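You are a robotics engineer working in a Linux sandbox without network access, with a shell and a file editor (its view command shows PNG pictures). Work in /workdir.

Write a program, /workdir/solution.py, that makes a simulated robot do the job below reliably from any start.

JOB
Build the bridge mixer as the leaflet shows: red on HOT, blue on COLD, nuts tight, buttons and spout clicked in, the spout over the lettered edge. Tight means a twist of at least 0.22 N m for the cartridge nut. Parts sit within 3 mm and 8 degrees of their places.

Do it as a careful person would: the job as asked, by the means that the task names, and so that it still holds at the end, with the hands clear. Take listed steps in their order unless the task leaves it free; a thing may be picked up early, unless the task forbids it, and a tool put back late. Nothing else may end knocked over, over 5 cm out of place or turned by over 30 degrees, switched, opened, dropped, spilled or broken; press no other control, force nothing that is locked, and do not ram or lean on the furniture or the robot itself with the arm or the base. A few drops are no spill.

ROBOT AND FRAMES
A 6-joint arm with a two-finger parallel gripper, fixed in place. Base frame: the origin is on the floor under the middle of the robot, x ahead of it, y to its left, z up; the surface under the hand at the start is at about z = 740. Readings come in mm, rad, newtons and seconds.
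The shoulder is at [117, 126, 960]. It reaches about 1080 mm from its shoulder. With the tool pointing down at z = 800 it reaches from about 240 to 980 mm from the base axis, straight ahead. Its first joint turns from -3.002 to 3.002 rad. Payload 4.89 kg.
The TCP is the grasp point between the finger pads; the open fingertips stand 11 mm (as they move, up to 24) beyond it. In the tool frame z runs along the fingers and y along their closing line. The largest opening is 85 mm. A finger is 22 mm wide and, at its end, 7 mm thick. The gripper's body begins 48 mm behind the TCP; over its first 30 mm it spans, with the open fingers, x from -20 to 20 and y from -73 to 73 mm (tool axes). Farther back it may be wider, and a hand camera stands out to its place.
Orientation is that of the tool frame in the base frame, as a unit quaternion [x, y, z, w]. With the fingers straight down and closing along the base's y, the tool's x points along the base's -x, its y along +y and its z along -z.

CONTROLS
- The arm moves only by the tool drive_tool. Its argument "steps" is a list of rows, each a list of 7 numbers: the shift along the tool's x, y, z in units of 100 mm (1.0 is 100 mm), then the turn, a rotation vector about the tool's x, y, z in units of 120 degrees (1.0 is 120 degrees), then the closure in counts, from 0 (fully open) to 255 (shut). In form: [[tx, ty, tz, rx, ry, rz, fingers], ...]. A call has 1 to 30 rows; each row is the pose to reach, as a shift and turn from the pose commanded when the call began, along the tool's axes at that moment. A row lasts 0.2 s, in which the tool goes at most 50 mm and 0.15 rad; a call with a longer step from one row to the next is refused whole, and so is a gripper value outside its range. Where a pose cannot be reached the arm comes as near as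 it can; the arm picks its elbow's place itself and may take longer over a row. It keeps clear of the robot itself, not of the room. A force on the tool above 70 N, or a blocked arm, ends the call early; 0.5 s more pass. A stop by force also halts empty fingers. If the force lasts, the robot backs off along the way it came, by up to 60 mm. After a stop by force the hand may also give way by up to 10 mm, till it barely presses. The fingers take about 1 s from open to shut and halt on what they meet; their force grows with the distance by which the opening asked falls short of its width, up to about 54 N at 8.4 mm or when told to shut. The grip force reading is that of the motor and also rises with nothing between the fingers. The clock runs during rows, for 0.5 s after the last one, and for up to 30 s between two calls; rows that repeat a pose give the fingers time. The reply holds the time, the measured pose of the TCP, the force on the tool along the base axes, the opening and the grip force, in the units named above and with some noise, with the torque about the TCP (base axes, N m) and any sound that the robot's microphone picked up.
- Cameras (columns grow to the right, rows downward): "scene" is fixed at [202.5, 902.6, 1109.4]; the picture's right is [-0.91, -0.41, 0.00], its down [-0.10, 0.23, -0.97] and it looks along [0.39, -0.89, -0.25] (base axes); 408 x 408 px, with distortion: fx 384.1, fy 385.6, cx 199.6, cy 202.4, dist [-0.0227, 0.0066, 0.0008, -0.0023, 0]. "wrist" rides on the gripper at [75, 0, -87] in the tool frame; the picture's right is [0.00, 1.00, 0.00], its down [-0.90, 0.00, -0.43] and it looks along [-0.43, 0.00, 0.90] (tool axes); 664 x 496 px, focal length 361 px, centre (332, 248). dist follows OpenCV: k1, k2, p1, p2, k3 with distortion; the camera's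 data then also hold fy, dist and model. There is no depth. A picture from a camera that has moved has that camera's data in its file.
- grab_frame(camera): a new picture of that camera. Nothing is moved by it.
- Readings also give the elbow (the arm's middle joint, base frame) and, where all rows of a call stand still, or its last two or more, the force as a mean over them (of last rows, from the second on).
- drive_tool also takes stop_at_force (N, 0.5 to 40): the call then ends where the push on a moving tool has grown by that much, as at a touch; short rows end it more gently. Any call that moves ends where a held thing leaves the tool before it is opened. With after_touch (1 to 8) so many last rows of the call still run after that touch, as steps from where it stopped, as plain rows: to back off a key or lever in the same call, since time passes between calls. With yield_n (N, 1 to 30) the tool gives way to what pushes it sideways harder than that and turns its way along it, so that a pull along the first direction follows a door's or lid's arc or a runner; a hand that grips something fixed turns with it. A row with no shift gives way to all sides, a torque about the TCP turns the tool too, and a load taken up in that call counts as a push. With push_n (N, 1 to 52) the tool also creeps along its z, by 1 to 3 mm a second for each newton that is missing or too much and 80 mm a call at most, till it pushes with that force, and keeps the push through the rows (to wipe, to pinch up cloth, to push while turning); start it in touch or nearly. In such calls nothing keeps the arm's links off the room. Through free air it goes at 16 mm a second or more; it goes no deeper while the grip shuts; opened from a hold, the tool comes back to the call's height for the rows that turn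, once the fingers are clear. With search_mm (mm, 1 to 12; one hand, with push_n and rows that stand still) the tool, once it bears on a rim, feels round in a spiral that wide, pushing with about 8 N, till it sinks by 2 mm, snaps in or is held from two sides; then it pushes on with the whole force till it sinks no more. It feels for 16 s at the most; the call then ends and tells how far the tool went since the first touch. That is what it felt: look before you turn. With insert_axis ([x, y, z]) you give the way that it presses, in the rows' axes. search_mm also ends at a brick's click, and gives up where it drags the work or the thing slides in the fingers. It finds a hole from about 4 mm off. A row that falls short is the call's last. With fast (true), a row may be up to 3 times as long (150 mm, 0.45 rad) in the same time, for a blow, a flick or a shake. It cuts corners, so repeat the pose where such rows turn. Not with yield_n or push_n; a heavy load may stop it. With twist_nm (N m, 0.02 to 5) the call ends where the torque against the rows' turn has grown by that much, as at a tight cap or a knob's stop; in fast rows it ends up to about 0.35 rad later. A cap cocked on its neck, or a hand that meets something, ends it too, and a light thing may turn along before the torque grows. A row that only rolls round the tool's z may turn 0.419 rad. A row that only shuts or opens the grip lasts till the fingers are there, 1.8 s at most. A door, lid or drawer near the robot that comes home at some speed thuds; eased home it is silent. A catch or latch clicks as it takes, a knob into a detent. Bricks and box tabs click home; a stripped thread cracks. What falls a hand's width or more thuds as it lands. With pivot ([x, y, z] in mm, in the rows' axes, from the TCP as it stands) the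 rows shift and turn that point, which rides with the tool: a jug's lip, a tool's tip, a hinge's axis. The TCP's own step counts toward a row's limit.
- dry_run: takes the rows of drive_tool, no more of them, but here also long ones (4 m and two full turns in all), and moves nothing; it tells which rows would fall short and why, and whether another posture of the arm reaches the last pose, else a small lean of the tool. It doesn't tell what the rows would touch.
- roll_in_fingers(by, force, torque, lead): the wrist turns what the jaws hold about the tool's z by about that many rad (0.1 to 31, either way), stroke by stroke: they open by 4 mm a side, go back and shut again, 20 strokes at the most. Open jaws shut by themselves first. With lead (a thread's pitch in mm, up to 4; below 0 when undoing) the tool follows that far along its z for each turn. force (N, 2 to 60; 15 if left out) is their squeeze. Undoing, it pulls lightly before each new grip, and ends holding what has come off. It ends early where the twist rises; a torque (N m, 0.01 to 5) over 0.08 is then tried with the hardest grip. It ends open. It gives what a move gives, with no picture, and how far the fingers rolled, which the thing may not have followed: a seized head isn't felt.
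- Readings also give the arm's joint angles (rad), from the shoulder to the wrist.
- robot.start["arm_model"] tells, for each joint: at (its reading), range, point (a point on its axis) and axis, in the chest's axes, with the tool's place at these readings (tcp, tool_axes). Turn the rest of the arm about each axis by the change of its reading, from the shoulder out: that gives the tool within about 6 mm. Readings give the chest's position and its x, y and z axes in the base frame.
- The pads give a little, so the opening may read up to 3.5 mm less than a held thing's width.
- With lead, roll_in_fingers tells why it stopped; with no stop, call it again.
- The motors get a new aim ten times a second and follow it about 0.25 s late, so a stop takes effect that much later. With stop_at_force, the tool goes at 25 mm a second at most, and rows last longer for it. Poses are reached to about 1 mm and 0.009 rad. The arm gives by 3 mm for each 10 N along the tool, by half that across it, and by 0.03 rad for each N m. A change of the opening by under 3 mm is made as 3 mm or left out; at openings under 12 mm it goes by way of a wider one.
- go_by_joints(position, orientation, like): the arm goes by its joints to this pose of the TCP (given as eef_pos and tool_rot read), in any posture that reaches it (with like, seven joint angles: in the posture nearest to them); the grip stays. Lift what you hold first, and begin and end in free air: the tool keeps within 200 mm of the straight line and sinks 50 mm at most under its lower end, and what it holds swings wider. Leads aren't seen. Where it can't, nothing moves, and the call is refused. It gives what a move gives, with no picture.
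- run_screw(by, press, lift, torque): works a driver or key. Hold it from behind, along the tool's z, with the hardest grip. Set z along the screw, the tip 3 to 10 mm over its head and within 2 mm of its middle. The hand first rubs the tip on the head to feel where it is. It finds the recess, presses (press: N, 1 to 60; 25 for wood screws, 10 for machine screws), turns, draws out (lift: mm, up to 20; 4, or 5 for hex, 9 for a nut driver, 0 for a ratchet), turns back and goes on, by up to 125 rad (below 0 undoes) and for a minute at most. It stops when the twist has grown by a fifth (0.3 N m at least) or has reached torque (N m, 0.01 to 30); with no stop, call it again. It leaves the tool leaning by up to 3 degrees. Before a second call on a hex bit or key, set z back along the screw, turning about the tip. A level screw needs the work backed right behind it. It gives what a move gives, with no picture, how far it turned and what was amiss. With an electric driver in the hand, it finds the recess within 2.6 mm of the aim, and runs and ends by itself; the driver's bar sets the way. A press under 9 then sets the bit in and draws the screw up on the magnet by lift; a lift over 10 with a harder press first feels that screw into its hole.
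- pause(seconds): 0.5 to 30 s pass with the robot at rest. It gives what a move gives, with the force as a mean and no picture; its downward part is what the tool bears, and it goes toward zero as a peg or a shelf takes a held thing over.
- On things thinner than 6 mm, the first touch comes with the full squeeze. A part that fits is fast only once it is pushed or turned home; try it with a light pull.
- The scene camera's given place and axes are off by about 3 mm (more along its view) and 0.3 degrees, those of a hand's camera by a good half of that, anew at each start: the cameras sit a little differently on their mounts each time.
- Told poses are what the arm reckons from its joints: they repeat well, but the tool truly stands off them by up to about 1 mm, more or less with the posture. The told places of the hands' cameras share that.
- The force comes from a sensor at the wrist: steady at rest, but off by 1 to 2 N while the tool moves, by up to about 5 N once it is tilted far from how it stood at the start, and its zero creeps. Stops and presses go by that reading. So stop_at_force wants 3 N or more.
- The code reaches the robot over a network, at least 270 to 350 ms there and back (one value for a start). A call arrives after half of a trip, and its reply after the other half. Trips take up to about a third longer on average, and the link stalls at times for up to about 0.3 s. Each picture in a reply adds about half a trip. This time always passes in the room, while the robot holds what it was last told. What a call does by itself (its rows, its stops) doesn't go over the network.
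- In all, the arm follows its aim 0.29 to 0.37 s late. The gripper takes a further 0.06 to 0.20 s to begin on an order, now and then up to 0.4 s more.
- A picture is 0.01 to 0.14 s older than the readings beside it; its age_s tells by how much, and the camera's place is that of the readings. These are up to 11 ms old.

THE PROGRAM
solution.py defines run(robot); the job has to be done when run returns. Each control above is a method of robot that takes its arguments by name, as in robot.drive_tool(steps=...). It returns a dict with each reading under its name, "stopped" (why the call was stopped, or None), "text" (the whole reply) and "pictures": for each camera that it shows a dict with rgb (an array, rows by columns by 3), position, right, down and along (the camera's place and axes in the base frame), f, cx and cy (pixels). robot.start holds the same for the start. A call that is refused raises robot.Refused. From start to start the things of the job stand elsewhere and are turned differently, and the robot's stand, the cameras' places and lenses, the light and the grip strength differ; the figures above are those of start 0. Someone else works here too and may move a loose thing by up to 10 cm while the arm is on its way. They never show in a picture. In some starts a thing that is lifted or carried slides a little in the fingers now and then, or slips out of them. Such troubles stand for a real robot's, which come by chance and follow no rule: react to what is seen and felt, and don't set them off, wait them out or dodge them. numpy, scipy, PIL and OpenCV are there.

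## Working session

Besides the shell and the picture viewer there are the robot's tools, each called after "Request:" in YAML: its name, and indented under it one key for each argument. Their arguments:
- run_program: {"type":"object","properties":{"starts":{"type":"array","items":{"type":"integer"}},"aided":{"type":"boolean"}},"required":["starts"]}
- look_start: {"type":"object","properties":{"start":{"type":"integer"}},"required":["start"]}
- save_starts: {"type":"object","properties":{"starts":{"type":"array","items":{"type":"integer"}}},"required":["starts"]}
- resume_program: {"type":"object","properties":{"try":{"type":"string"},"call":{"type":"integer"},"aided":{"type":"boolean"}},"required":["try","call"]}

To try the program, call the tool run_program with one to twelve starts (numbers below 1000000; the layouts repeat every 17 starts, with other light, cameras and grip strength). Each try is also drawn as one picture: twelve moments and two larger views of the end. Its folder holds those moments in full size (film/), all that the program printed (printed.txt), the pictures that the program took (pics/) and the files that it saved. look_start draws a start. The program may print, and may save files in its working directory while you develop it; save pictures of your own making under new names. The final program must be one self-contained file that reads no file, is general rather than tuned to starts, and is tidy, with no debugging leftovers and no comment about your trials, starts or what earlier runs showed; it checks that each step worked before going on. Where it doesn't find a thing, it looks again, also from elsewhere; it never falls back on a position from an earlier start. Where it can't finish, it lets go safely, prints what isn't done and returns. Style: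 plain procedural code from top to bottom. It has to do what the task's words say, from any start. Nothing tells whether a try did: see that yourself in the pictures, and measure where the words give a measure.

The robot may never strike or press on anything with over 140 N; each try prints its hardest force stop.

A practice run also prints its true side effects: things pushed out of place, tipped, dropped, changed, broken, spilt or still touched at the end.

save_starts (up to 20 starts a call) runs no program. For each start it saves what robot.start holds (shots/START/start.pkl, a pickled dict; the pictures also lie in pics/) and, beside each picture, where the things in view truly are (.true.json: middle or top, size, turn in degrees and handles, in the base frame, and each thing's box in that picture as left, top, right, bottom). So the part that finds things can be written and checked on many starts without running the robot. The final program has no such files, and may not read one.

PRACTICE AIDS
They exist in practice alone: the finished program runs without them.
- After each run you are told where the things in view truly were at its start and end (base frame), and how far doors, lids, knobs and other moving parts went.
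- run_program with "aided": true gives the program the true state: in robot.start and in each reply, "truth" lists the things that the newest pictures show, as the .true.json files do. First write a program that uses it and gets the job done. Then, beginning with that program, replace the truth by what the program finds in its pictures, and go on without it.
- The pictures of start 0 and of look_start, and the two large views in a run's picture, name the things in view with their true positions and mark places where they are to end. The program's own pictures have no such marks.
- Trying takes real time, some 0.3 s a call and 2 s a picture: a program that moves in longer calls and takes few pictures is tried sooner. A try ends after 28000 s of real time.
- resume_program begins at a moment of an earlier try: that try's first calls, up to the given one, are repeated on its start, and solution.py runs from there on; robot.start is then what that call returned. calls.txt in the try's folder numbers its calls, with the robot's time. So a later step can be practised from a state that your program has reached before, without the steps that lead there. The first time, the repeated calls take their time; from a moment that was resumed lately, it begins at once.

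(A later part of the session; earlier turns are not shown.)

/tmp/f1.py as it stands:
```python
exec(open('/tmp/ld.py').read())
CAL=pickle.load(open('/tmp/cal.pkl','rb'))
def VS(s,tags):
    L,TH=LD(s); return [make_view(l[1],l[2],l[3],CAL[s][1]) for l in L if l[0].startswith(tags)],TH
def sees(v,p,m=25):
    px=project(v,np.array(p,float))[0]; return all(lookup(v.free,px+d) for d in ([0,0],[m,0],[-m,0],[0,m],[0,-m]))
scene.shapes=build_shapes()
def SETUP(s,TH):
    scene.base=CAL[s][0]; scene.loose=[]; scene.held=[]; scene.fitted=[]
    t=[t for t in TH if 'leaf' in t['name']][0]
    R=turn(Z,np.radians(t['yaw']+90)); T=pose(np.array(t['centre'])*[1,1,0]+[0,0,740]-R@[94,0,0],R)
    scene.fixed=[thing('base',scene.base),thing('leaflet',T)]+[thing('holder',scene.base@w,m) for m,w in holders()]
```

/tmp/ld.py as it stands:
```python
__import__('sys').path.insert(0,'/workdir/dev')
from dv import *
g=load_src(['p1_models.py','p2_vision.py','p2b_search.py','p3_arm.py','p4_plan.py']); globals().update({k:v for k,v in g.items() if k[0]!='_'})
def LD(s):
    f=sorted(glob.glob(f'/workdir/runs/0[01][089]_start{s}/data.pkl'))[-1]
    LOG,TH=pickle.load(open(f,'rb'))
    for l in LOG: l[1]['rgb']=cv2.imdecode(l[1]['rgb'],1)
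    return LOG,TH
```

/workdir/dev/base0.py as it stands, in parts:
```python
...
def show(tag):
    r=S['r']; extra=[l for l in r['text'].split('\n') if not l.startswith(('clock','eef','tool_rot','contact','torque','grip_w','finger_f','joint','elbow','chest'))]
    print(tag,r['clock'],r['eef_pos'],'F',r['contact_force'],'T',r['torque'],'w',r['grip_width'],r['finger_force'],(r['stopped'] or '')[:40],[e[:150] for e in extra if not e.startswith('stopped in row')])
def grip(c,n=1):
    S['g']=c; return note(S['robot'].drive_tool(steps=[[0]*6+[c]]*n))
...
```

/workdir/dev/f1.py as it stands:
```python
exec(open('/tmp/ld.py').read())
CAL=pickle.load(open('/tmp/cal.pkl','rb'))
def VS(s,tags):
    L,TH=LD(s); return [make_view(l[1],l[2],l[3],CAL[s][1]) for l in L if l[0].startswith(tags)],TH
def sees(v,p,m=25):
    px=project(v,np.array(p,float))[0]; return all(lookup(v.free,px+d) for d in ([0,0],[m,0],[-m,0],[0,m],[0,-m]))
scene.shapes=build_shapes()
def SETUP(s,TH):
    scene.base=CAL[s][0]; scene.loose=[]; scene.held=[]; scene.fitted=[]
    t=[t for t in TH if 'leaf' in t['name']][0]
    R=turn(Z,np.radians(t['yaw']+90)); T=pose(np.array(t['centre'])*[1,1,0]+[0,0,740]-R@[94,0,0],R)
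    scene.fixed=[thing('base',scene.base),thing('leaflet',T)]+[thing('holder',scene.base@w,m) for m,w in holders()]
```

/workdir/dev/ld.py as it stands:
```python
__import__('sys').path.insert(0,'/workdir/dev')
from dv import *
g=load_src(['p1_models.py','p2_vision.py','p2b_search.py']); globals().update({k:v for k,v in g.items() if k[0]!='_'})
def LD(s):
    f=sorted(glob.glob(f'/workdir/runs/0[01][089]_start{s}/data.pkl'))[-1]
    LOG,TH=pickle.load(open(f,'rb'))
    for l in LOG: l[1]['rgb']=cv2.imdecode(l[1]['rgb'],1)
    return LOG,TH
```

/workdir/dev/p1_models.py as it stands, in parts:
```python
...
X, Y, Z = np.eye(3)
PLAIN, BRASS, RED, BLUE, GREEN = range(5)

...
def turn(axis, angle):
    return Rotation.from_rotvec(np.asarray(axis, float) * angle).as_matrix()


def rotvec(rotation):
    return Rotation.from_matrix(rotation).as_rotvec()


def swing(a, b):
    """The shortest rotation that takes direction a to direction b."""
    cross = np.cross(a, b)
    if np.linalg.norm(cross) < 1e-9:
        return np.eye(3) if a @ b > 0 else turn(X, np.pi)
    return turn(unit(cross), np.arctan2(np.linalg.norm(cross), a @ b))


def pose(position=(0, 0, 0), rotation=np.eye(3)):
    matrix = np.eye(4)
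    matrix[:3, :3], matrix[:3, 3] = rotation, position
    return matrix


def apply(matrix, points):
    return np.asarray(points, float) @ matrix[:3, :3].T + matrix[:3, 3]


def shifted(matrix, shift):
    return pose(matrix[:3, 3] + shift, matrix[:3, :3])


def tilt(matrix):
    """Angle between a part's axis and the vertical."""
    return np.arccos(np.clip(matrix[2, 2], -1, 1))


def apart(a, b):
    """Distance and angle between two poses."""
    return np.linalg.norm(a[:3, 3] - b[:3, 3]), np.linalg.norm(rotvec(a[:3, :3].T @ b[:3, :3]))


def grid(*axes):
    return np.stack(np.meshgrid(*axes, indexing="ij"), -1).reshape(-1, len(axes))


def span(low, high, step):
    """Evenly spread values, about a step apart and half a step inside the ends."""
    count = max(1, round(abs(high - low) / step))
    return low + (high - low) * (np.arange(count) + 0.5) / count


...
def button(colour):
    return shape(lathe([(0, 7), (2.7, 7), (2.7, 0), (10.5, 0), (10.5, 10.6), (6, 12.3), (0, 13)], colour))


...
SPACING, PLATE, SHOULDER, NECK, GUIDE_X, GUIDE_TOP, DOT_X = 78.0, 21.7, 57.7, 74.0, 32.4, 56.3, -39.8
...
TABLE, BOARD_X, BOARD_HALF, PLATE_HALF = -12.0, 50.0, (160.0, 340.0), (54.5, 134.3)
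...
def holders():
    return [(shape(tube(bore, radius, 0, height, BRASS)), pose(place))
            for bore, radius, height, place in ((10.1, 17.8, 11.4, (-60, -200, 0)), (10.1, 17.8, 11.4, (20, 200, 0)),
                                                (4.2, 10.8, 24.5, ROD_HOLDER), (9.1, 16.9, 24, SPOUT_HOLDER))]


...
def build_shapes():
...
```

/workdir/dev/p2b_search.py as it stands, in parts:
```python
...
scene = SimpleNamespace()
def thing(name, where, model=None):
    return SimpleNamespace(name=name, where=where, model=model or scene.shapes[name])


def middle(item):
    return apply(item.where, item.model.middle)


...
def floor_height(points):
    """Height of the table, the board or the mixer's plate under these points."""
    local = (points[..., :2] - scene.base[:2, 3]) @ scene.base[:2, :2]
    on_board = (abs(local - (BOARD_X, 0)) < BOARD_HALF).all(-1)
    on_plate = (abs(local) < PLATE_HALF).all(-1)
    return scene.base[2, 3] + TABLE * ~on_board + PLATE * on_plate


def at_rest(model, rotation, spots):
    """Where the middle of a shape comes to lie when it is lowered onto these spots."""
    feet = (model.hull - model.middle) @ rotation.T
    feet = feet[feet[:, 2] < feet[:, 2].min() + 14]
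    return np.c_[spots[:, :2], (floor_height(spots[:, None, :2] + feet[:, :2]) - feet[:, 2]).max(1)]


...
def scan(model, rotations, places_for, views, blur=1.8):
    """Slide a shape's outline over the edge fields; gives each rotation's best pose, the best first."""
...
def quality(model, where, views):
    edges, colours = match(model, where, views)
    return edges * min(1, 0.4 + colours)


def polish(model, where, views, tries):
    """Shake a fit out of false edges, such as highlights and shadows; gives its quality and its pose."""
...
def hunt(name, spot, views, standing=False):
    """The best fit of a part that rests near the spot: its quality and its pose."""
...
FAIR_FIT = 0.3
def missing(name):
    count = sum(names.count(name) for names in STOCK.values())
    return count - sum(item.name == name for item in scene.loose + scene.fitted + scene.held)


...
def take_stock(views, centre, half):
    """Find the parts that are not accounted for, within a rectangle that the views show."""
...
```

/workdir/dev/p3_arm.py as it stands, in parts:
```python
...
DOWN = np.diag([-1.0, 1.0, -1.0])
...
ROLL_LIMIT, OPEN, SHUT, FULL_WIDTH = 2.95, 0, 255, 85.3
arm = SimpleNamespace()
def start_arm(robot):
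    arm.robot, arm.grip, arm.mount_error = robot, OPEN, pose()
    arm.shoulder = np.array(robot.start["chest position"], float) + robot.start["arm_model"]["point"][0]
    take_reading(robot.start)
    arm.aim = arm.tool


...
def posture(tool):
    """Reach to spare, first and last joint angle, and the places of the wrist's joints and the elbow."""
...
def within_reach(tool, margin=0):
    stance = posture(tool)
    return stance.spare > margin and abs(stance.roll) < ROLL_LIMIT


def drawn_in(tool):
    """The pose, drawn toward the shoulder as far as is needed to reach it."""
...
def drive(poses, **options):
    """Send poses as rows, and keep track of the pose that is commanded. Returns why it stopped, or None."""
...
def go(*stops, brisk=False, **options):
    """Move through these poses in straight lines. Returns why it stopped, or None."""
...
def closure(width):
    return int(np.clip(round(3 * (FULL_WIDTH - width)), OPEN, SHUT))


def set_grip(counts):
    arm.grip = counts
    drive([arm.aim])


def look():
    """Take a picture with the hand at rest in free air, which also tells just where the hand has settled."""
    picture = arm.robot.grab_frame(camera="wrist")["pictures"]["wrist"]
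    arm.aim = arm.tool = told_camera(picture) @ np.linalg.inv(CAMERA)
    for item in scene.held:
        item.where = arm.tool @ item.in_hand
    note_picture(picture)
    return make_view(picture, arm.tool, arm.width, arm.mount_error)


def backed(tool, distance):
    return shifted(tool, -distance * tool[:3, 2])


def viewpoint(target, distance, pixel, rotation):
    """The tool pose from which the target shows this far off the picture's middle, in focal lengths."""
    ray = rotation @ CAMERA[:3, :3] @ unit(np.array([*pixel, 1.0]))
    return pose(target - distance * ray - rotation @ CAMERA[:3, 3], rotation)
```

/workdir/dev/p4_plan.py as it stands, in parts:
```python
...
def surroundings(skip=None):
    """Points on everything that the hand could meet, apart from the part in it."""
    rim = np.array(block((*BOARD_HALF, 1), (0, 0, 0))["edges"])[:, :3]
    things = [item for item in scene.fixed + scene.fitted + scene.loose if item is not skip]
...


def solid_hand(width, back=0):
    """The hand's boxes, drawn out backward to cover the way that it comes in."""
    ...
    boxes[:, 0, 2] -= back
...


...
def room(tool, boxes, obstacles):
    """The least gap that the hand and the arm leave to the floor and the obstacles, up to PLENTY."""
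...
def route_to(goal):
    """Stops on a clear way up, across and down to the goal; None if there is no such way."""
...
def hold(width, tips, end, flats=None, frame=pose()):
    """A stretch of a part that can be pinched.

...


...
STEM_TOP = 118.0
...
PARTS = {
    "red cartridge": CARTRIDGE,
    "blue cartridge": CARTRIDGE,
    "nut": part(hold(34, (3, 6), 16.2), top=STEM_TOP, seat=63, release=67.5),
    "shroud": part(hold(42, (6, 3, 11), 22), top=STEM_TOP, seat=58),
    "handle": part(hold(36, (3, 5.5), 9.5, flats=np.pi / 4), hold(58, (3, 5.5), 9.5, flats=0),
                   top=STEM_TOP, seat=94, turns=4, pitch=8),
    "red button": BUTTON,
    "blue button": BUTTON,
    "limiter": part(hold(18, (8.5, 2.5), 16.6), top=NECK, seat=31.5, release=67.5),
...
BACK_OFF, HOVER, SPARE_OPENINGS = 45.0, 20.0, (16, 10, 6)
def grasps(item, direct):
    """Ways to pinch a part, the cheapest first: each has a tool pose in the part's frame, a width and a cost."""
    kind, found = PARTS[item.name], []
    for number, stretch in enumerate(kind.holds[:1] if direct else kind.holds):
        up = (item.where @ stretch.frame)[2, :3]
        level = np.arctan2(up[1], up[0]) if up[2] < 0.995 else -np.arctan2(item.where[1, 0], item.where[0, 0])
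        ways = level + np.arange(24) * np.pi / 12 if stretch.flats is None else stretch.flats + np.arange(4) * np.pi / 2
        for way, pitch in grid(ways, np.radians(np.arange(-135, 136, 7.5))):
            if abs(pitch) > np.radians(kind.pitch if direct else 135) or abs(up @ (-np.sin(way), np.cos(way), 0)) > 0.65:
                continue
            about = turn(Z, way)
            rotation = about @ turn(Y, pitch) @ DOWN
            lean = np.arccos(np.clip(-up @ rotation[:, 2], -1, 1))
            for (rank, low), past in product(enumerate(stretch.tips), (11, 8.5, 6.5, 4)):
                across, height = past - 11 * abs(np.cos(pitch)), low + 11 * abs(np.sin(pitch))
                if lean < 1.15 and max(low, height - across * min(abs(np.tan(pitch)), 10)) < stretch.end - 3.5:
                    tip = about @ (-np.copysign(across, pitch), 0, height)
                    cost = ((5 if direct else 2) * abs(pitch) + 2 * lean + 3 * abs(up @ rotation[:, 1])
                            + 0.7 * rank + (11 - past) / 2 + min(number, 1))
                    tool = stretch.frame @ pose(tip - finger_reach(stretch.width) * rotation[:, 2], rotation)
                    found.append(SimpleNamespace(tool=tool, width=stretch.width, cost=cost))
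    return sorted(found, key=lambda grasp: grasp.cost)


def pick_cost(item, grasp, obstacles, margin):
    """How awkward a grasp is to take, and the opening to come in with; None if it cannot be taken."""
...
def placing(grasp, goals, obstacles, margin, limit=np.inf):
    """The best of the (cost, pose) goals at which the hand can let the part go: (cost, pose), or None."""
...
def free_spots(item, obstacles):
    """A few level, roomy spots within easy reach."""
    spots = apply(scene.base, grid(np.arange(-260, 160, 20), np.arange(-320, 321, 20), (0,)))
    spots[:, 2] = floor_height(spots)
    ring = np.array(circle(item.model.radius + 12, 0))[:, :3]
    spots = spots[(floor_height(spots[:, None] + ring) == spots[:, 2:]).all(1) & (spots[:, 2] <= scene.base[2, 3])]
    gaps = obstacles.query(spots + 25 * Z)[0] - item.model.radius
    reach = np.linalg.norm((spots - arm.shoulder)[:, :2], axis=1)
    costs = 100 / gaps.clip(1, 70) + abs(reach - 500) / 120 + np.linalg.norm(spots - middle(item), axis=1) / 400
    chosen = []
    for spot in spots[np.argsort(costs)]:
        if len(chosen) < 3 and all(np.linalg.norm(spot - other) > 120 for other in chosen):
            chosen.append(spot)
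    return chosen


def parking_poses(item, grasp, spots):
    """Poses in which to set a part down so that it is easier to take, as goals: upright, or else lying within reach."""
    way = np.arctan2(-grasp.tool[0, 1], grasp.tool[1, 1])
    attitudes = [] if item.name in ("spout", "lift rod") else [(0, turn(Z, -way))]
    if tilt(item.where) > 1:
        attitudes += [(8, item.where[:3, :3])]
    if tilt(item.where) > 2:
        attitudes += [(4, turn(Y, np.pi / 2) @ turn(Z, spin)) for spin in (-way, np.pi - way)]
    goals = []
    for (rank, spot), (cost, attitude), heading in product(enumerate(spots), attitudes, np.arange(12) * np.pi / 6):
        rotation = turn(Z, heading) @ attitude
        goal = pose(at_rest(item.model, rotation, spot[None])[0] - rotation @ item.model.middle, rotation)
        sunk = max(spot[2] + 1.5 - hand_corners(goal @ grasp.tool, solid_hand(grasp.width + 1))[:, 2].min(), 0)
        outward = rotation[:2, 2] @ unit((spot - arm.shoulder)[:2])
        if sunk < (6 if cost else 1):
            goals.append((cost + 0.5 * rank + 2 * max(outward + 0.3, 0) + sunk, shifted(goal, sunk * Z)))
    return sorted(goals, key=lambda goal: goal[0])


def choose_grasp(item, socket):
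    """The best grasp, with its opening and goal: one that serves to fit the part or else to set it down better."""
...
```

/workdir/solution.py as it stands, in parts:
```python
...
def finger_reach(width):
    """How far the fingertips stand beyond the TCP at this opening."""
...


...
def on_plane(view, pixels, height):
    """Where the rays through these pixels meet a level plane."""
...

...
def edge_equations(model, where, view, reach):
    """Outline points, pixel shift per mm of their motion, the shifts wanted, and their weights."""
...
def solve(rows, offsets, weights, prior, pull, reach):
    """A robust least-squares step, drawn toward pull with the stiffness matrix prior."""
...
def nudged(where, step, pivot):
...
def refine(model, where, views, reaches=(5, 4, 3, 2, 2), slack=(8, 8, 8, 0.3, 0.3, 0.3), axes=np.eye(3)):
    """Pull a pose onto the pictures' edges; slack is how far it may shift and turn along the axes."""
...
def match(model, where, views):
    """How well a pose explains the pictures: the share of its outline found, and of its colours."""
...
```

```bash
cd /workdir; export OMP_NUM_THREADS=1 OPENBLAS_NUM_THREADS=1; tail -3 /tmp/pl_a.txt; python3 - <<'E'
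p=open('dev/p4_plan.py').read()
p=p.replace('''                   top=STEM_TOP, seat=94, turns=4, pitch=8),''','''                   *(hold(12, (14,), 29, frame=pose(9 * Z, swing(Z, way))) for way in (X, Y, -X, -Y)),
                   top=STEM_TOP, seat=94, turns=4, pitch=8),''')
p=p.replace("0.7 * rank + (11 - past) / 2 + min(number, 1))","0.7 * rank + (11 - past) / 2 + min(number, 2))")
open('dev/p4_plan.py','w').write(p)
E
cat > /tmp/t4.py <<'E'
exec(open('/tmp/pl.py').read().split("if __name__")[0])
from collections import Counter
s=10;n='limiter'
L,TH=LD(s); SETUP(s,TH); arm.shoulder=np.array([60,0,960.])
scene.loose=[thing(k,w) for k,w in pickle.load(open(f'/tmp/stock{s}.pkl','rb')) if k in('limiter','ring','spout','lift rod')]
item=[x for x in scene.loose if x.name==n][0]; sock=scene.base
p=choose_grasp(item,sock); item.where=p.goal; print(item.where.round(2),scene.base[:3,3])
ob=surroundings(item); spots=free_spots(item,ob); print(spots)
for G in grasps(item,False):
    pit=np.degrees(np.arccos(-G.tool[2,2]))
    if pit<70:
        t=pick_cost(item,G,ob,0.3)
        if t:
            gl=[x for x in parking_poses(item,G,spots) if tilt(x[1])<.1]; l=placing(G,gl,ob,1.2)
            print(round(pit),round(G.cost,1),np.round(t,1),len(gl),l and round(l[0],1))
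E
python3 /tmp/t4.py | head -30 & python3 /tmp/pl.py 11 16 > /tmp/w2.txt; wait; cat /tmp/w2.txt
```

```text
4 58 handle: w36 p0 l1 o6 r2.2; spout: w17 p52 l36 o16 r8.2
5 73 red cartridge: PARK(w14 p67 l17 o16 r4.0 ->0) w8 p0 l0 o16 r20.0; spout: w17 p37 l35 o16 r20.0
6 80 nut: PARK(w34 p52 l37 o16 r8.3 ->0) w34 p0 l0 o16 r8.7; spout: PARK(w19 p98 l5 o16 r3.7 ->97) w17 p52 l44 o16 r5.1
[[ 3.0000e-02 -2.0000e-02 -1.0000e+00  4.6801e+02]
 [ 1.0000e-01 -9.9000e-01  3.0000e-02 -2.3475e+02]
 [-9.9000e-01 -1.0000e-01 -3.0000e-02  7.4936e+02]
 [ 0.0000e+00  0.0000e+00  0.0000e+00  1.0000e+00]] [659.62028943  85.53312841 751.90136818]
[array([ 459.71540053, -234.52629636,  739.90136818]), array([ 479.6797363 , -114.52035778,  739.90136818]), array([459.56085934, 285.47368063, 739.90136818])]
68 5.2 [ 8.9 34. ] 0 None
68 5.2 [ 8.7 34. ] 0 None
68 6.2 [ 3.6 34. ] 0 None
68 6.2 [ 3.4 34. ] 0 None
11 57 handle: PARK(w12 p15 l0 o16 r5.9 ->0) w36 p0 l0 o16 r8.4; ring: PARK(w35 p29 l15 o16 r12.3 ->0) w35 p0 l0 o16 r9.9; spout: PARK(w19 p125 l33 o16 r5.1 ->94) w17 p59 l34 o16 r4.3
16 43 handle: PARK(w58 p0 l17 o16 r5.1 ->0) w36 p0 l0 o16 r8.4; handle: PARK(w58 p59 l45 o16 r3.6 ->0) w36 p0 l0 o16 r8.4; spout: PARK(w17 p75 l21 o16 r4.7 ->90) w17 p45 l45 o16 r8.0
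```

```bash
cd /workdir; export OMP_NUM_THREADS=1 OPENBLAS_NUM_THREADS=1; tail -2 /tmp/pl_a.txt; python3 - <<'E'
p=open('dev/p4_plan.py').read()
p=p.replace("""            goals.append((cost + 0.5 * rank + 2 * max(outward + 0.3, 0) + sunk, shifted(goal, sunk * Z)))""","""            goals.append((cost + 0.5 * rank + sunk + (3 * abs(outward + 0.4) if cost else 0), shifted(goal, sunk * Z)))""")
p=p.replace("""    costs = 100 / gaps.clip(1, 70) + abs(reach - 500) / 120 + np.linalg.norm(spots - middle(item), axis=1) / 400
""","""    way = np.linalg.norm(spots - middle(item), axis=1)
    costs = 130 / gaps.clip(1, 80) + abs(reach - 550) / 150 + way / 400 + 5 * (way < 60) * (tilt(item.where) > 1)
""")
open('dev/p4_plan.py','w').write(p)
E
cat > dev/p5_look.py <<'E'
# ---------------------------------------------------------------- looking around

BOARD_TOP = 752.0


def require(condition, trouble):
    if not condition:
        raise RuntimeError(trouble)


def travel(goal):
    stops = route_to(goal)
    require(stops, "there is no clear way")
    stopped = go(*stops, brisk=not scene.held)
    require(not stopped, stopped)


def stand(target, distance, pixel, yaw=0):
    """A clear pose within reach from which the target shows at this pixel; None if there is none."""
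    obstacles, boxes = surroundings(), solid_hand(arm.width)
    heading = np.arctan2(*(target - arm.shoulder)[1::-1])
    for farther, turned, lean in product((1, 1.15, 1.35, 1.6), (yaw, yaw - 0.6, yaw + 0.6), (0, 12, 24, 36, -15)):
        rotation = turn(Z, heading) @ turn(Y, -np.radians(lean)) @ turn(Z, turned) @ DOWN
        tool = viewpoint(target, distance * farther, pixel, rotation)
        if within_reach(tool, 3) and room(tool, boxes, obstacles) > 18:
            return tool
    return None


def views_of(shots):
    """Pictures for those of the (target, distance, pixel, yaw) shots that can be taken."""
    views = []
    for shot in shots:
        tool = stand(*shot)
        if tool is not None and route_to(tool):
            travel(tool)
            views.append(look())
    return views


def blobs(view, colour):
    _, _, sizes, centres = cv2.connectedComponentsWithStats(((view.colours == colour) & view.free).astype(np.uint8))
    return centres[1:][sizes[1:, 4] >= 12]


def spot_base(view):
    """The mixer's base, found by its red and blue dots; None if it does not show."""
    model, fits = scene.shapes["base"], [(FAIR_FIT, None)]
    for hot, cold in product(*(on_plane(view, blobs(view, colour), BOARD_TOP + PLATE) for colour in (RED, BLUE))):
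        if abs(np.linalg.norm(hot - cold) - 2 * SPACING) < 12:
            rotation = turn(Z, np.arctan2(*(cold - hot)[:2] * [1, -1]))
            guess = pose((hot + cold) / 2 - rotation @ (DOT_X, 0, PLATE), rotation)
            where = refine(model, guess, [view], slack=(8, 8, 8, *LEVEL, 0.1))
            fits.append((match(model, where, [view])[0], where))
    return max(fits, key=lambda fit: fit[0])[1]


def calibrate(views):
    """Fit the base's pose and the error of the camera's mount together, to views from several sides."""
    prior, gone = np.diag(np.array([10, 10, 10, *LEVEL, 0.1, 2, 2, 2, 0.005, 0.005, 0.005]) ** -2.0), np.zeros(12)
    for reach in (12, 10, 8, 6, 4, 3, 2, 2):
        equations = []
        for view in views:
            points, slopes, offsets, weights = edge_equations(scene.shapes["base"], scene.base, view, reach)
            axes, eye = view.camera[:3, :3], view.camera[:3, 3]
            rows = np.c_[slopes, np.cross(points - scene.base[:3, 3], slopes), -slopes @ axes, np.cross(eye - points, slopes) @ axes]
            equations.append((rows, offsets, weights))
        step = solve(*map(np.concatenate, zip(*equations)), prior, -gone, reach)
        scene.base, gone = nudged(scene.base, step[:6], scene.base[:3, 3]), gone + step
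        correction = pose(step[6:9], turn(step[9:], 1))
        arm.mount_error = arm.mount_error @ correction
        for view in views:
            view.camera = view.camera @ correction


def find_leaflet(views):
    """The pose of the leaflet's stand, which is behind the board."""
    model, fits = scene.shapes["leaflet"], []
    for x, y in grid((228, 240, 252), np.arange(-72, 73, 12)):
        where = refine(model, scene.base @ pose((x, y, TABLE)), views, (14, 10, 6, 4, 2), (9, 9, 0.01, *LEVEL, 0.1))
        fits.append((match(model, where, views)[0], where))
    return max(fits, key=lambda fit: fit[0])[1]


def find_mixer():
    """Find the base and what stands fixed round it, and calibrate the camera on it."""
    for spot in ((700, 50), (650, -200), (650, 300), (500, 50), (700, 50)):
        go(viewpoint(np.array([*spot, BOARD_TOP + 18]), 470, (0, -0.25), DOWN), brisk=True)
        scene.base = spot_base(look())
        if scene.base is not None:
            break
    require(scene.base is not None, "the mixer's base is not to be seen")
    views = []
    for yaw, lean, distance in ((2.1, 0, 250), (1, 25, 270), (0, 0, 300), (0, -15, 240), (-1, 25, 270), (-2.1, 0, 250), (0, 0, 420)):
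        rotation = turn(Z, yaw) @ turn(Y, -np.radians(lean)) @ DOWN
        stopped = go(drawn_in(viewpoint(apply(scene.base, 60 * Z), distance, (0, -0.2), rotation)), brisk=True)
        require(not stopped, stopped)
        views.append(look())
    calibrate(views)
    require(match(scene.shapes["base"], scene.base, views)[0] > FAIR_FIT, "the mixer's base cannot be measured")
    scene.fixed = [thing("base", scene.base)] + [thing("holder", scene.base @ where, model) for model, where in holders()]
    scene.fixed.append(thing("leaflet", find_leaflet(views)))
    note("base", scene.base[:3, 3], "mount", arm.mount_error[:3, 3], "leaflet", scene.fixed[-1].where[:3, 3])


def survey(round_):
    """Look over the whole table for the parts that are not accounted for; later rounds look wider and from elsewhere."""
    xs, ys = ((-150, 40, 220), np.arange(-420, 441, 215)) if round_ == 0 else ((-280, -110, 60, 220), np.arange(-500, 501, 200))
    spots = [apply(scene.base, (x, y, 0)) for row, x in enumerate(xs) for y in ys[::(-1) ** row]]
    views = views_of([(spot, 330, (0, -0.22), 0.8 * np.sin(2 * round_)) for spot in spots])
    take_stock(views, apply(scene.base, (40, 10, 0)), (300, 530) if round_ == 0 else (420, 640))
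    note_stock()


def search_round(spot):
    """Look for the parts that are not accounted for, near a spot."""
    spot = np.array([*spot[:2], floor_height(spot)])
    shots = [(spot + shift, 300, (0, -0.25), 0) for shift in grid((-45, 45), (-70, 70), (0,))[[0, 1, 3, 2]]]
    take_stock(views_of(shots), spot, (160, 170))
    note_stock()


def levelled(item, where, views):
    """The better of a fit and of its like that stands upright on the floor: its quality and its pose."""
    fit = quality(item.model, where, views), where
    if tilt(where) < 0.2 and where[2, 3] < floor_height(where[:3, 3]) + 5:
        rotation = swing(where[:3, 2], Z) @ where[:3, :3]
        place = at_rest(item.model, rotation, apply(where, item.model.middle)[None])[0]
        upright = refine(item.model, pose(place - rotation @ item.model.middle, rotation), views, (3, 2, 2), (3, 3, 0.1, *LEVEL, 0.2))
        if quality(item.model, upright, views) > fit[0] - 0.04:
            return quality(item.model, upright, views), upright
    return fit


def squared(item, views):
    """A cartridge's pose, turned about its axis so that the square of its stem fits."""
    fits = [refine(item.model, item.where @ pose(rotation=turn(Z, spin)), views, (2, 2), (0.05, 0.05, 0.05, *LEVEL, 0.1), item.where[:3, :3])
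            for spin in span(0, np.pi / 2, 0.13)]
    return max(fits, key=lambda where: match(item.model, where, views)[0])


def inspect(item):
    """Measure a loose part from near. Returns the views, or None if it is not there."""
    distance = 135 + 1.5 * item.model.radius + 30
    views = views_of([(middle(item), distance, pixel, 0) for pixel in ((-0.33, -0.35), (0.33, -0.1))])
    require(views, f"the {item.name} cannot be looked at")
    kept = polish(item.model, refine(item.model, item.where, views, (9, 7, 5, 4, 3, 2)), views, 8)
    fresh = hunt(item.name, apply(item.where, item.model.mark), views)
    fit, where = levelled(item, max(kept, fresh, key=lambda entry: entry[0])[1], views)
    note_fit("inspect", item, where, kept[0], fresh[0], fit)
    if fit < FAIR_FIT:
        return None
    item.where = where
    if "cartridge" in item.name:
        item.where = squared(item, views)
    return views


def forget(item):
    for group in (scene.loose, scene.held, scene.fitted):
        group[:] = [other for other in group if other is not item]


def locate(name, socket):
    """A loose part of this kind, freshly measured, and the views of it."""
    for round_ in (1, 2, 3, None):
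        for _ in range(4):
            choice = [item for item in scene.loose if item.name == name]
            if not choice:
                break
            item = min(choice, key=lambda part: np.linalg.norm(middle(part) - socket[:3, 3]))
            views = inspect(item)
            if views:
                return item, views
            forget(item)
            search_round(middle(item))
        require(round_, f"no {name} is to be found")
        survey(round_)


E
cat > dev/p6_work.py <<'E'
# ---------------------------------------------------------------- handling parts

def still_held(item):
    return arm.width > item.grip_width - 3.5


def pick(item, grasp, views):
    """Take a part and lift it off its place."""
    arm.grip = closure(grasp.opening)
    travel(backed(item.where @ grasp.tool, BACK_OFF))
    view = look()
    where = refine(item.model, item.where, views + [view], (4, 3, 2, 2))
    fit, where = levelled(item, where, views + [view])
    note_fit("near", item, where, quality(item.model, where, [view]), fit)
    require(quality(item.model, where, [view]) > 0.4 * quality(item.model, where, views), f"the {item.name} has moved")
    item.where = where
    tool = item.where @ grasp.tool
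    stopped = go(backed(tool, BACK_OFF - 8), tool, stop_at_force=6)
    short = apply(np.linalg.inv(arm.tool), tool[:3, 3])
    note("in", short, stopped)
    if np.linalg.norm(short) < 3:
        set_grip(SHUT)
    note("width", arm.width, grasp.width)
    if not -3.5 < arm.width - grasp.width < (1.4 if grasp.direct and "cartridge" in item.name else 3.5):
        set_grip(closure(grasp.opening))
        go(backed(tool, BACK_OFF))
        raise RuntimeError(f"the grasp of the {item.name} failed")
    forget(item)
    item.in_hand, item.grip_width = pose(short * [1, 0, 1]) @ np.linalg.inv(grasp.tool), arm.width
    scene.held.append(item)
    stopped = go(shifted(arm.aim, 35 * Z), stop_at_force=40)
    require(not stopped and still_held(item), f"the {item.name} did not come up")


def check_hold(item):
    """Measure how the part sits in the fingers, where it may have slid. Returns the view."""
    view = look()
    require(still_held(item), f"the {item.name} slipped out")
    axes, centre = arm.tool[:3, :3], middle(item)
    firm = refine(item.model, item.where, [view], (3, 2, 2), (0.3, 0.1, 0.3, 0.003, 0.01, 0.01), axes)
    rotations = [turn(axes[:, 1], angle) @ item.where[:3, :3] for angle in span(-0.4, 0.4, 0.09)]
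    guesses = scan(item.model, rotations, lambda _: centre + grid(span(-6, 6, 1), (0,), span(-6, 12, 1)) @ axes.T, [view], 0.8)
    fits = [refine(item.model, where, [view], (4, 3, 2, 2), (2, 0.1, 2, 0.003, 0.1, 0.03), axes) for where in [firm] + guesses[:4]]
    slid = max(fits, key=lambda where: quality(item.model, where, [view]))
    note_hold(item, view, firm, slid)
    item.where = slid if quality(item.model, slid, [view]) > quality(item.model, firm, [view]) + 0.08 else firm
    item.in_hand = np.linalg.inv(arm.tool) @ item.where
    return view


def tool_for(item, goal):
    return goal @ np.linalg.inv(item.in_hand)


def foot(item):
    """Height of the held part's foot over the board."""
    return (arm.tool @ item.in_hand)[2, 3] - scene.base[2, 3]


def let_go(item):
    """Open the fingers and draw them back along themselves."""
    where = arm.tool @ item.in_hand
    set_grip(closure(item.grip_width + 11))
    forget(item)
    item.where = where
    go(backed(arm.aim, BACK_OFF))


def set_down(item, goal):
    """Lower the held part onto a free spot."""
    travel(tool_for(item, shifted(goal, 25 * Z)))
    check_hold(item)
    stopped = go(tool_for(item, shifted(goal, 18 * Z)), tool_for(item, shifted(goal, -3 * Z)), stop_at_force=4)
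    note("set down", (arm.tool @ item.in_hand)[:3, 3] - goal[:3, 3], stopped)
    let_go(item)
    scene.loose.append(item)


def line_up(item, grasp):
    """Bring the held part over its socket, and measure both there. Returns where the part is to go."""
    kind, goal = PARTS[item.name], grasp.goal
    height = (kind.top + HOVER - kind.release) * Z
    travel(tool_for(item, shifted(goal, height)))
    for _ in range(3):
        view = check_hold(item)
        base = refine(scene.shapes["base"], scene.base, [view], (4, 3, 2, 2), (1, 1, 0.01, *LEVEL, 1e-3))
        note("base shift", base[:3, 3] - scene.base[:3, 3], match(scene.shapes["base"], base, [view])[0])
        goal = shifted(grasp.goal, base[:3, 3] - scene.base[:3, 3])
        hover = tool_for(item, shifted(goal, height))
        shift, twist = apart(arm.aim, hover)
        if shift < 3 and twist < 0.06:
            break
        held = SimpleNamespace(tool=np.linalg.inv(item.in_hand), width=grasp.width)
        require(placing(held, [(0, goal)], surroundings(), 0.1), f"the {item.name} slid too far in the fingers")
        require(not go(hover), "the hand was stopped over the mixer")
    return goal


def lower(item, goal):
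    """Lower the held part into its socket, feeling for the opening if it bears on a rim."""
    kind = PARTS[item.name]
    above = tool_for(item, shifted(goal, (kind.top + 4 - kind.release) * Z))
    go(above, stop_at_force=6)
    note("above", (arm.tool[:3, 3] - above[:3, 3]))
    end = tool_for(item, shifted(goal, -(0 if item.name == "limiter" else 2.5 + 0.3 * kind.push) * Z))
    for _ in range(3):
        stopped = go(shifted(arm.aim, (end[2, 3] - arm.aim[2, 3]) * Z), stop_at_force=kind.push)
        note("lowered", foot(item) - kind.release, (arm.tool @ item.in_hand)[:2, 3] - goal[:2, 3], arm.force, stopped)
        require(still_held(item), f"the {item.name} slipped out")
        if foot(item) < kind.release + 2.5:
            return
        drive([arm.aim] * 3, push_n=max(kind.push, 9), search_mm=3, insert_axis=[*map(float, -arm.aim[2, :3])])
        note("searched", foot(item) - kind.release, (arm.tool @ item.in_hand)[:2, 3] - goal[:2, 3], arm.reply["text"][-300:])
        if foot(item) < kind.release + 2.5:
            return
    raise RuntimeError(f"the {item.name} does not go in")


def press(force):
    """Push straight down with this force, and ease off again."""
    start = arm.tool
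    drive([arm.aim] * 10, push_n=force, insert_axis=[*map(float, -arm.aim[2, :3])])
    note("pressed", arm.tool[:3, 3] - start[:3, 3], arm.force)
    reached = arm.force[2]
    go(arm.tool)
    return reached


def click_button(button):
    """Press a button home with the shut fingertips."""
    arm.grip = SHUT
    top = apply(button.where, (0, 0, 13 + finger_reach(0)))
    rotation = swing(arm.aim[:3, 2], -Z) @ arm.aim[:3, :3]
    go(pose(top + 25 * Z, rotation))
    set_grip(SHUT)
    require(go(pose(top - 6 * Z, rotation), stop_at_force=5), f"the {button.name} is not under the fingers")
    note("touch", arm.tool[:3, 3] - top)
    reached = press(CLICK_FORCE)
    go(pose(top + 30 * Z, rotation))
    set_grip(closure(45))
    require(reached > CLICK_FORCE - 6, f"the {button.name} was not pressed home")


def rolled(centre, roll):
    """The upright tool pose at this point in which the last joint stands at this angle."""
    return pose(centre, turn(Z, posture(pose(centre, DOWN)).roll - roll) @ DOWN)


def twist(angle, step, **options):
    """Roll the tool about its axis in rows of this step, as far as the last joint allows."""
    angle = min(angle, ROLL_LIMIT - arm.roll)
    turns = np.linspace(0, angle, max(2, int(np.ceil(abs(angle) / step)) + 1))[1:]
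    return drive([arm.aim @ pose(rotation=turn(Z, a)) for a in turns], **options)


def tighten(nut):
    """Run a nut down with a light grip, stroke by stroke, then tighten it slowly with the full grip."""
    width = PARTS["nut"].holds[0].width
    centre = np.array([*nut.where[:2, 3], scene.base[2, 3] + 69.5 + finger_reach(width)])
    arm.grip = closure(width + 10)
    require(not go(rolled(centre + 30 * Z, arm.roll), rolled(centre, arm.roll), stop_at_force=8), "the nut is not between the fingers")
    snug = False
    for _ in range(10):
        twist(-ROLL_LIMIT - arm.roll, 0.41)
        go(rolled(centre, -ROLL_LIMIT))
        set_grip(SHUT if snug else closure(width - 3))
        require(abs(arm.width - width) < 3.5, "the nut is not between the fingers")
        before = arm.reply["torque"][2]
        if snug:
            stopped = twist(0.9, 0.03, twist_nm=TIGHT) or twist(2, 0.07, twist_nm=max(TIGHT - before + arm.reply["torque"][2], 0.03))
        else:
            stopped = twist(2 * np.pi, 0.41, twist_nm=0.12, push_n=4)
        torque = before - arm.reply["torque"][2]
        note("stroke", snug, arm.roll + ROLL_LIMIT, torque, arm.tool[:3, 3] - centre, arm.reply["finger_force"], stopped)
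        set_grip(closure(width + 10))
        if snug and stopped:
            break
        snug = bool(stopped)
    go(rolled(centre + 55 * Z, arm.roll))
    require(snug and stopped, "the nut does not get tight")


def sits(item, socket, views):
    """Find a part along its socket's axis. Returns how far it is over its seat, or None if it is not there."""
    kind, model = PARTS[item.name], item.model
    rotation = swing(item.where[:3, 2], Z) @ item.where[:3, :3]
    guesses = [pose(apply(socket, height * Z), rotation) for height in np.arange(kind.seat - 2, kind.top + 3, 2)]
    guesses.sort(key=lambda where: -quality(model, where, views))
    fits = [refine(model, where, views, (3, 2, 2), (0.05, 0.05, 2, 0.005, 0.005, 0.1)) for where in guesses[:3]]
    item.where = max(fits, key=lambda where: quality(model, where, views))
    note_fit("sits", item, item.where, quality(model, item.where, views), item.where[2, 3] - socket[2, 3] - kind.seat,
             np.degrees(rotvec(socket[:3, :3].T @ item.where[:3, :3])))
    return item.where[2, 3] - socket[2, 3] - kind.seat if quality(model, item.where, views) > 0.2 else None


def fit_part(name, socket):
    """Fetch a part and fit it. Returns False if it could only be set down for a better grasp."""
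    item, views = locate(name, socket)
    grasp = choose_grasp(item, socket)
    require(grasp, f"the {name} cannot be grasped where it is")
    note_grasp(item, grasp)
    pick(item, grasp, views)
    if not grasp.direct:
        set_down(item, grasp.goal)
        return False
    lower(item, line_up(item, grasp))
    if name == "spout":
        press(CLICK_FORCE)
    let_go(item)
    scene.fitted.append(item)
    if name == "nut":
        tighten(item)
    if "button" in name:
        click_button(item)
    views = [look()]
    if name == "limiter":
        views = views_of([(apply(socket, NECK * Z), 170, (0, -0.47), 0)])
    over = sits(item, socket, views)
    return True


def recover():
    """After a trouble, put down what is still held, or look for what was lost."""
    for item in list(scene.held):
        look()
        if still_held(item):
            go(shifted(arm.aim, 60 * Z))
            grasp = SimpleNamespace(tool=np.linalg.inv(item.in_hand), width=item.grip_width)
            obstacles = surroundings()
            found = placing(grasp, parking_poses(item, grasp, free_spots(item, obstacles)), obstacles, 0.1)
            set_down(item, found[1])
        else:
            forget(item)
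            set_grip(closure(50))
            search_round(middle(item))


# ---------------------------------------------------------------- the job

CLICK_FORCE, TIGHT = 50, 0.33
HOT, COLD, MIDDLE, GUIDE = (0, SPACING, 0), (0, -SPACING, 0), (0, 0, 0), (GUIDE_X, 0, 0)
STEPS = (("red cartridge", HOT), ("blue cartridge", COLD), ("nut", HOT), ("nut", COLD), ("shroud", HOT), ("shroud", COLD),
         ("handle", HOT), ("handle", COLD), ("red button", HOT), ("blue button", COLD),
         ("limiter", MIDDLE), ("ring", MIDDLE), ("lift rod", GUIDE), ("spout", MIDDLE))


def do_step(name, socket):
    for _ in range(7):
        try:
            if fit_part(name, socket):
                return
        except RuntimeError as trouble:
            print(f"{name}: {trouble}")
            recover()
    raise RuntimeError(f"the {name} could not be fitted")


def run(robot):
    start_arm(robot)
    vars(scene).update(shapes=build_shapes(), base=None, fixed=[], loose=[], fitted=[], held=[])
    done = 0
    try:
        find_mixer()
        survey(0)
        for name, place in STEPS:
            note("=====", name)
            do_step(name, scene.base @ pose(place))
            done += 1
    except (RuntimeError, robot.Refused) as trouble:
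        print(f"Stopped: {trouble}. Not done: {', '.join(name for name, _ in STEPS[done:])}.")
    go(drawn_in(shifted(arm.aim, 150 * Z)))
    note_end()
E
sed -i 's/^PLAIN, BRASS, RED, BLUE, GREEN = range(5)/&\nLEVEL = (1e-4, 1e-4)/' dev/p1_models.py
cat > dev/debug.py <<'E'


import pickle, time
DBG = SimpleNamespace(pics=[], truth=[], t0=time.time(), log=open('log.txt', 'w'), seen=set())
TRUE_NAME = {'nut': 'cartridge nut', 'shroud': 'tap shroud', 'handle': 'cross handle', 'limiter': 'flow limiter', 'ring': 'spout ring', 'spout': 'swan-neck spout'}


def fmt(x):
    if isinstance(x, (float, np.floating)): return '%.2f' % x
    if isinstance(x, np.ndarray): return '(' + ' '.join('%.1f' % v for v in x.ravel()) + ')'
    return str(x).replace('\n', '|')[:400]


def note(*words):
    DBG.log.write('%4d p%d ' % (arm.reply['clock'], len(DBG.pics)) + ' '.join(map(fmt, words)) + '\n'); DBG.log.flush()


def note_reply(options):
    known = ('clock', 'eef', 'tool_rot', 'contact', 'torque', 'grip_w', 'finger_f', 'joint', 'elbow', 'chest', 'mean force', 'stopped in row')
    extra = [l for l in arm.reply['text'].split('\n') if not l.startswith(known)]
    if extra: note('TEXT', extra)
    if arm.reply['stopped'] and not {'stop_at_force', 'twist_nm'} & set(options): note('STOP', arm.reply['stopped'], arm.tool[:3, 3])
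    for k in arm.reply:
        if k not in DBG.seen: DBG.seen.add(k); note('KEY', k)


def note_picture(picture, reply):
    t = reply.get('truth'); t = t['things'] if isinstance(t, dict) else t
    DBG.truth = t or []
    state = {k: [(i.name, i.where, getattr(i, 'in_hand', None)) for i in getattr(scene, k)] for k in ('fixed', 'loose', 'fitted', 'held')}
    DBG.pics.append(dict(meta={k: v for k, v in picture.items() if k != 'rgb'}, jpg=cv2.imencode('.png', picture['rgb'])[1], tool=arm.tool, width=arm.width,
                         mount=arm.mount_error, base=scene.base, state=state, truth=DBG.truth))
    pickle.dump(DBG.pics[-1], open('v%03d.pkl' % len(DBG.pics), 'wb')); DBG.pics[-1] = None


def true_error(item, where):
    mid = apply(where, item.model.middle)
    c = [t for t in DBG.truth if t['name'] == TRUE_NAME.get(item.name, item.name)]
    if not c: return ''
    t = min(c, key=lambda t: np.linalg.norm(mid - t['centre']))
    yaw = (np.degrees(np.arctan2(where[1, 0], where[0, 0])) - t['yaw'] + 45) % 90 - 45
    return 'ERR%s tilt %d/%d' % (fmt(mid - t['centre']), np.degrees(tilt(where)), t['tilt']) + (' yaw%+d' % yaw if item.name == 'handle' or 'cart' in item.name else '')


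def note_fit(tag, item, where, *more):
    note(tag, item.name, *more, 'moved', apply(where, item.model.middle) - middle(item), true_error(item, where))


def note_hold(item, view, firm, slid):
    def rel(w):
        return fmt((apply(w, item.model.middle) - middle(item)) @ arm.tool[:3, :3]) + fmt(np.degrees(rotvec(w[:3, :3] @ item.where[:3, :3].T)) @ arm.tool[:3, :3]) + ' q%.2f' % quality(item.model, w, [view])
    note('hold w%.1f' % arm.width, 'q%.2f' % quality(item.model, item.where, [view]), true_error(item, item.where), 'firm', rel(firm), 'slid', rel(slid))


def note_grasp(item, grasp):
    tool = item.where @ grasp.tool
    note('grasp', 'direct' if grasp.direct else 'PARK', 'w%d p%d l%d o%d' % (grasp.width, np.degrees(np.arccos(np.clip(-grasp.tool[2, 2], -1, 1))), np.degrees(np.arccos(np.clip(-tool[2, 2], -1, 1))), grasp.opening - grasp.width), middle(item))


def note_stock():
    note('stock missing', [n for n in PARTS if missing(n)], 'real %d' % (time.time() - DBG.t0))


def note_end():
    note('end real %d' % (time.time() - DBG.t0))
E
python3 - <<'E'
p=open('/workdir/dev/p3_arm.py').read()
p=p.replace('''    picture = arm.robot.grab_frame(camera="wrist")["pictures"]["wrist"]
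''','''    reply = arm.robot.grab_frame(camera="wrist")
    picture = reply["pictures"]["wrist"]
''').replace("note_picture(picture)","note_picture(picture, reply)")
open('/workdir/dev/p3_arm.py','w').write(p)
E
cat > dev/build.py <<'E'
import sys,re,ast
parts=['p1_models','p2_vision','p2b_search','p3_arm','p4_plan','p5_look','p6_work']
src=''.join(open(f'/workdir/dev/{p}.py').read() for p in parts).rstrip()+'\n'
if 'final' in sys.argv:
    drop=set()
    for n in ast.walk(ast.parse(src)):
        if isinstance(n,ast.Expr) and isinstance(n.value,ast.Call) and getattr(n.value.func,'id','').startswith('note'): drop|=set(range(n.lineno,n.end_lineno+1))
    src=''.join(l for i,l in enumerate(src.splitlines(True),1) if i not in drop)
else:
    src+=open('/workdir/dev/debug.py').read()
    for a in sys.argv[1:]: src+='\n'+open(a).read()
compile(src,'s','exec'); open('/workdir/solution.py','w').write(src); print(len(src.splitlines()),'lines')
E
sed -i "s/'p4_plan.py'\]/'p4_plan.py','p5_look.py','p6_work.py']/" /tmp/ld.py
cat > /tmp/t5.py <<'E'
exec(open('/tmp/f1.py').read())
for s in map(int,sys.argv[1:]):
    vs,TH=VS(s,('cal','over')); SETUP(s,TH); T=scene.fixed[1].where; scene.fixed.pop(1); t0=time.time()
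    W=find_leaflet(vs); print(s,(W[:3,3]-T[:3,3]).round(1),np.degrees(rotvec(W[:3,:3]@T[:3,:3].T))[2].round(1),round(match(scene.shapes['leaflet'],W,vs)[0],2),round(time.time()-t0,1),flush=True)
E
python3 /tmp/t5.py 0 1 2 3 4 5 6 7 8 > /tmp/w2.txt & python3 /tmp/t5.py 9 10 11 12 13 14 15 16; wait; cat /tmp/w2.txt
```

```text
7 78 spout: PARK(w19 p99 l4 o16 r9.2 ->96) w17 p67 l29 o16 r5.8
8 71 spout: PARK(w17 p112 l15 o16 r6.7 ->97) w17 p52 l44 o16 r5.1
9 [ 3.6  7.5 -0.5] 0.1 0.6 10.0
10 [ 1.7 -1.  -0.1] 0.1 0.51 10.8
11 [ 3.7  4.2 -0.3] -0.1 0.6 10.5
12 [ 2.8  7.1 -0.5] 0.1 0.56 11.2
13 [ 4.  -4.7 -0.3] 0.7 0.56 11.0
14 [ 3.1  2.5 -0.1] 0.0 0.6 11.4
15 [ 5.1 -4.8 -0. ] 0.1 0.56 11.0
16 [2.4 4.  0.2] 0.3 0.61 11.0
0 [2.8 1.1 0.2] -0.7 0.49 10.8
1 [4.2 5.9 0.1] -0.5 0.51 10.2
2 [ 2.3 -0.9  0.6] -0.3 0.5 10.6
3 [ 2.5  5.4 -0.8] 0.5 0.61 11.1
4 [ 3.7 -6.3 -0.2] 0.5 0.59 10.7
5 [ 4.3  6.4 -1.3] 0.1 0.59 11.2
6 [ 3.1 -6.5 -0.2] 0.2 0.55 11.1
7 [4.5 6.4 0.5] 0.2 0.59 10.5
8 [3.4 5.8 0.5] -0.2 0.68 10.8
```

```bash
cd /workdir; export OMP_NUM_THREADS=1 OPENBLAS_NUM_THREADS=1; python3 - <<'E'
p=open('dev/p5_look.py').read()
a=p.index('def find_leaflet('); b=p.index('def find_mixer(')
p=p[:a]+'''def fit_leaflet(views, shifts, reaches):
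    """Move the leaflet's stand to where it fits the views best, trying it at these shifts."""
    stand_ = scene.fixed[-1]
    fits = [refine(stand_.model, stand_.where @ pose(shift), views, reaches, (9, 9, 0.01, *LEVEL, 0.1)) for shift in shifts]
    stand_.where = max(fits, key=lambda where: match(stand_.model, where, views)[0])


'''+p[b:]
p=p.replace('''    scene.fixed.append(thing("leaflet", find_leaflet(views)))
''','''    scene.fixed.append(thing("leaflet", scene.base @ pose((240, 0, TABLE))))
    fit_leaflet(views, grid((-10, 10), np.arange(-72, 73, 12), (0,)), (14, 10, 6, 4, 2))
''')
p=p.replace('''    take_stock(views, apply(scene.base, (40, 10, 0))''','''    fit_leaflet(views[-2 * len(ys):], grid((-3, 3), np.arange(-12, 13, 3), (0,)), (4, 3, 2))
    take_stock(views, apply(scene.base, (40, 10, 0))''')
open('dev/p5_look.py','w').write(p)
E
cat > /tmp/t5.py <<'E'
exec(open('/tmp/f1.py').read())
for s in map(int,sys.argv[1:]):
    vs,TH=VS(s,('cal','over')); SETUP(s,TH); T=scene.fixed[1].where; scene.fixed.pop(1); t0=time.time()
    scene.fixed.append(thing("leaflet", scene.base @ pose((240, 0, TABLE))))
    fit_leaflet(vs, grid((-10, 10), np.arange(-72, 73, 12), (0,)), (14, 10, 6, 4, 2)); W0=scene.fixed[-1].where
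    vs,TH=VS(s,('survey',)); fit_leaflet(vs[-10:], grid((-3, 3), np.arange(-12, 13, 3), (0,)), (4, 3, 2)); W=scene.fixed[-1].where
    print(s,(W0[:3,3]-T[:3,3]).round(1),(W[:3,3]-T[:3,3]).round(1),np.degrees(rotvec(W[:3,:3]@T[:3,:3].T))[2].round(1),round(match(scene.shapes['leaflet'],W,vs)[0],2),round(time.time()-t0,1),flush=True)
E
python3 /tmp/t5.py 0 1 2 3 4 5 6 7 8 > /tmp/w2.txt & python3 /tmp/t5.py 9 10 11 12 13 14 15 16; wait; cat /tmp/w2.txt
```

```text
9 [ 3.5  7.  -0.5] [ 0.4  0.5 -0.5] 0.1 0.47 16.1
10 [ 1.7 -0.9 -0.1] [-0.8  0.5 -0.1] -0.1 0.51 16.7
11 [ 3.7  4.2 -0.3] [ 2.4 -1.8 -0.3] 0.4 0.52 15.8
12 [ 2.8  7.  -0.5] [ 0.4  0.6 -0.5] -0.1 0.51 15.2
13 [ 4.1 -4.3 -0.3] [ 0.1  1.6 -0.3] 0.4 0.49 15.3
14 [ 3.3 -5.3 -0.1] [-0.7 -0.1 -0.1] -0.1 0.69 14.4
15 [ 5.2 -5.4 -0. ] [10.3 -1.7 -0. ] 0.1 0.49 16.6
16 [2.1 2.8 0.2] [0.1 0.  0.2] 0.1 0.63 15.9
0 [3.3 1.2 0.2] [-0.6 -0.2  0.2] -0.4 0.68 16.2
1 [4.2 5.8 0.1] [0.4 0.1 0.1] -0.4 0.6 15.2
2 [ 2.3 -0.9  0.6] [0.7 0.8 0.6] -0.5 0.56 16.4
3 [ 2.5  5.4 -0.8] [-0.1  0.1 -0.8] 0.5 0.6 15.9
4 [ 3.6 -6.3 -0.2] [-0.2 -0.3 -0.2] 0.3 0.6 14.9
5 [ 4.3  6.2 -1.3] [ 0.9  0.3 -1.3] 0.1 0.47 15.3
6 [ 3.1 -6.5 -0.2] [-0.8  0.  -0.2] 0.1 0.59 15.5
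7 [4.5 6.4 0.5] [1.7 0.5 0.5] -0.2 0.53 15.7
8 [3.4 5.8 0.5] [0.8 0.1 0.5] -0.1 0.56 15.7
```

```bash
cd /workdir; sed -i 's/grid((-3, 3), np.arange(-12, 13, 3), (0,))/grid((-8, -3, 3), np.arange(-12, 13, 3), (0,))/' dev/p5_look.py; python3 dev/build.py; python3 -m pyflakes solution.py 2>/dev/null | head
```

```text
1571 lines
```

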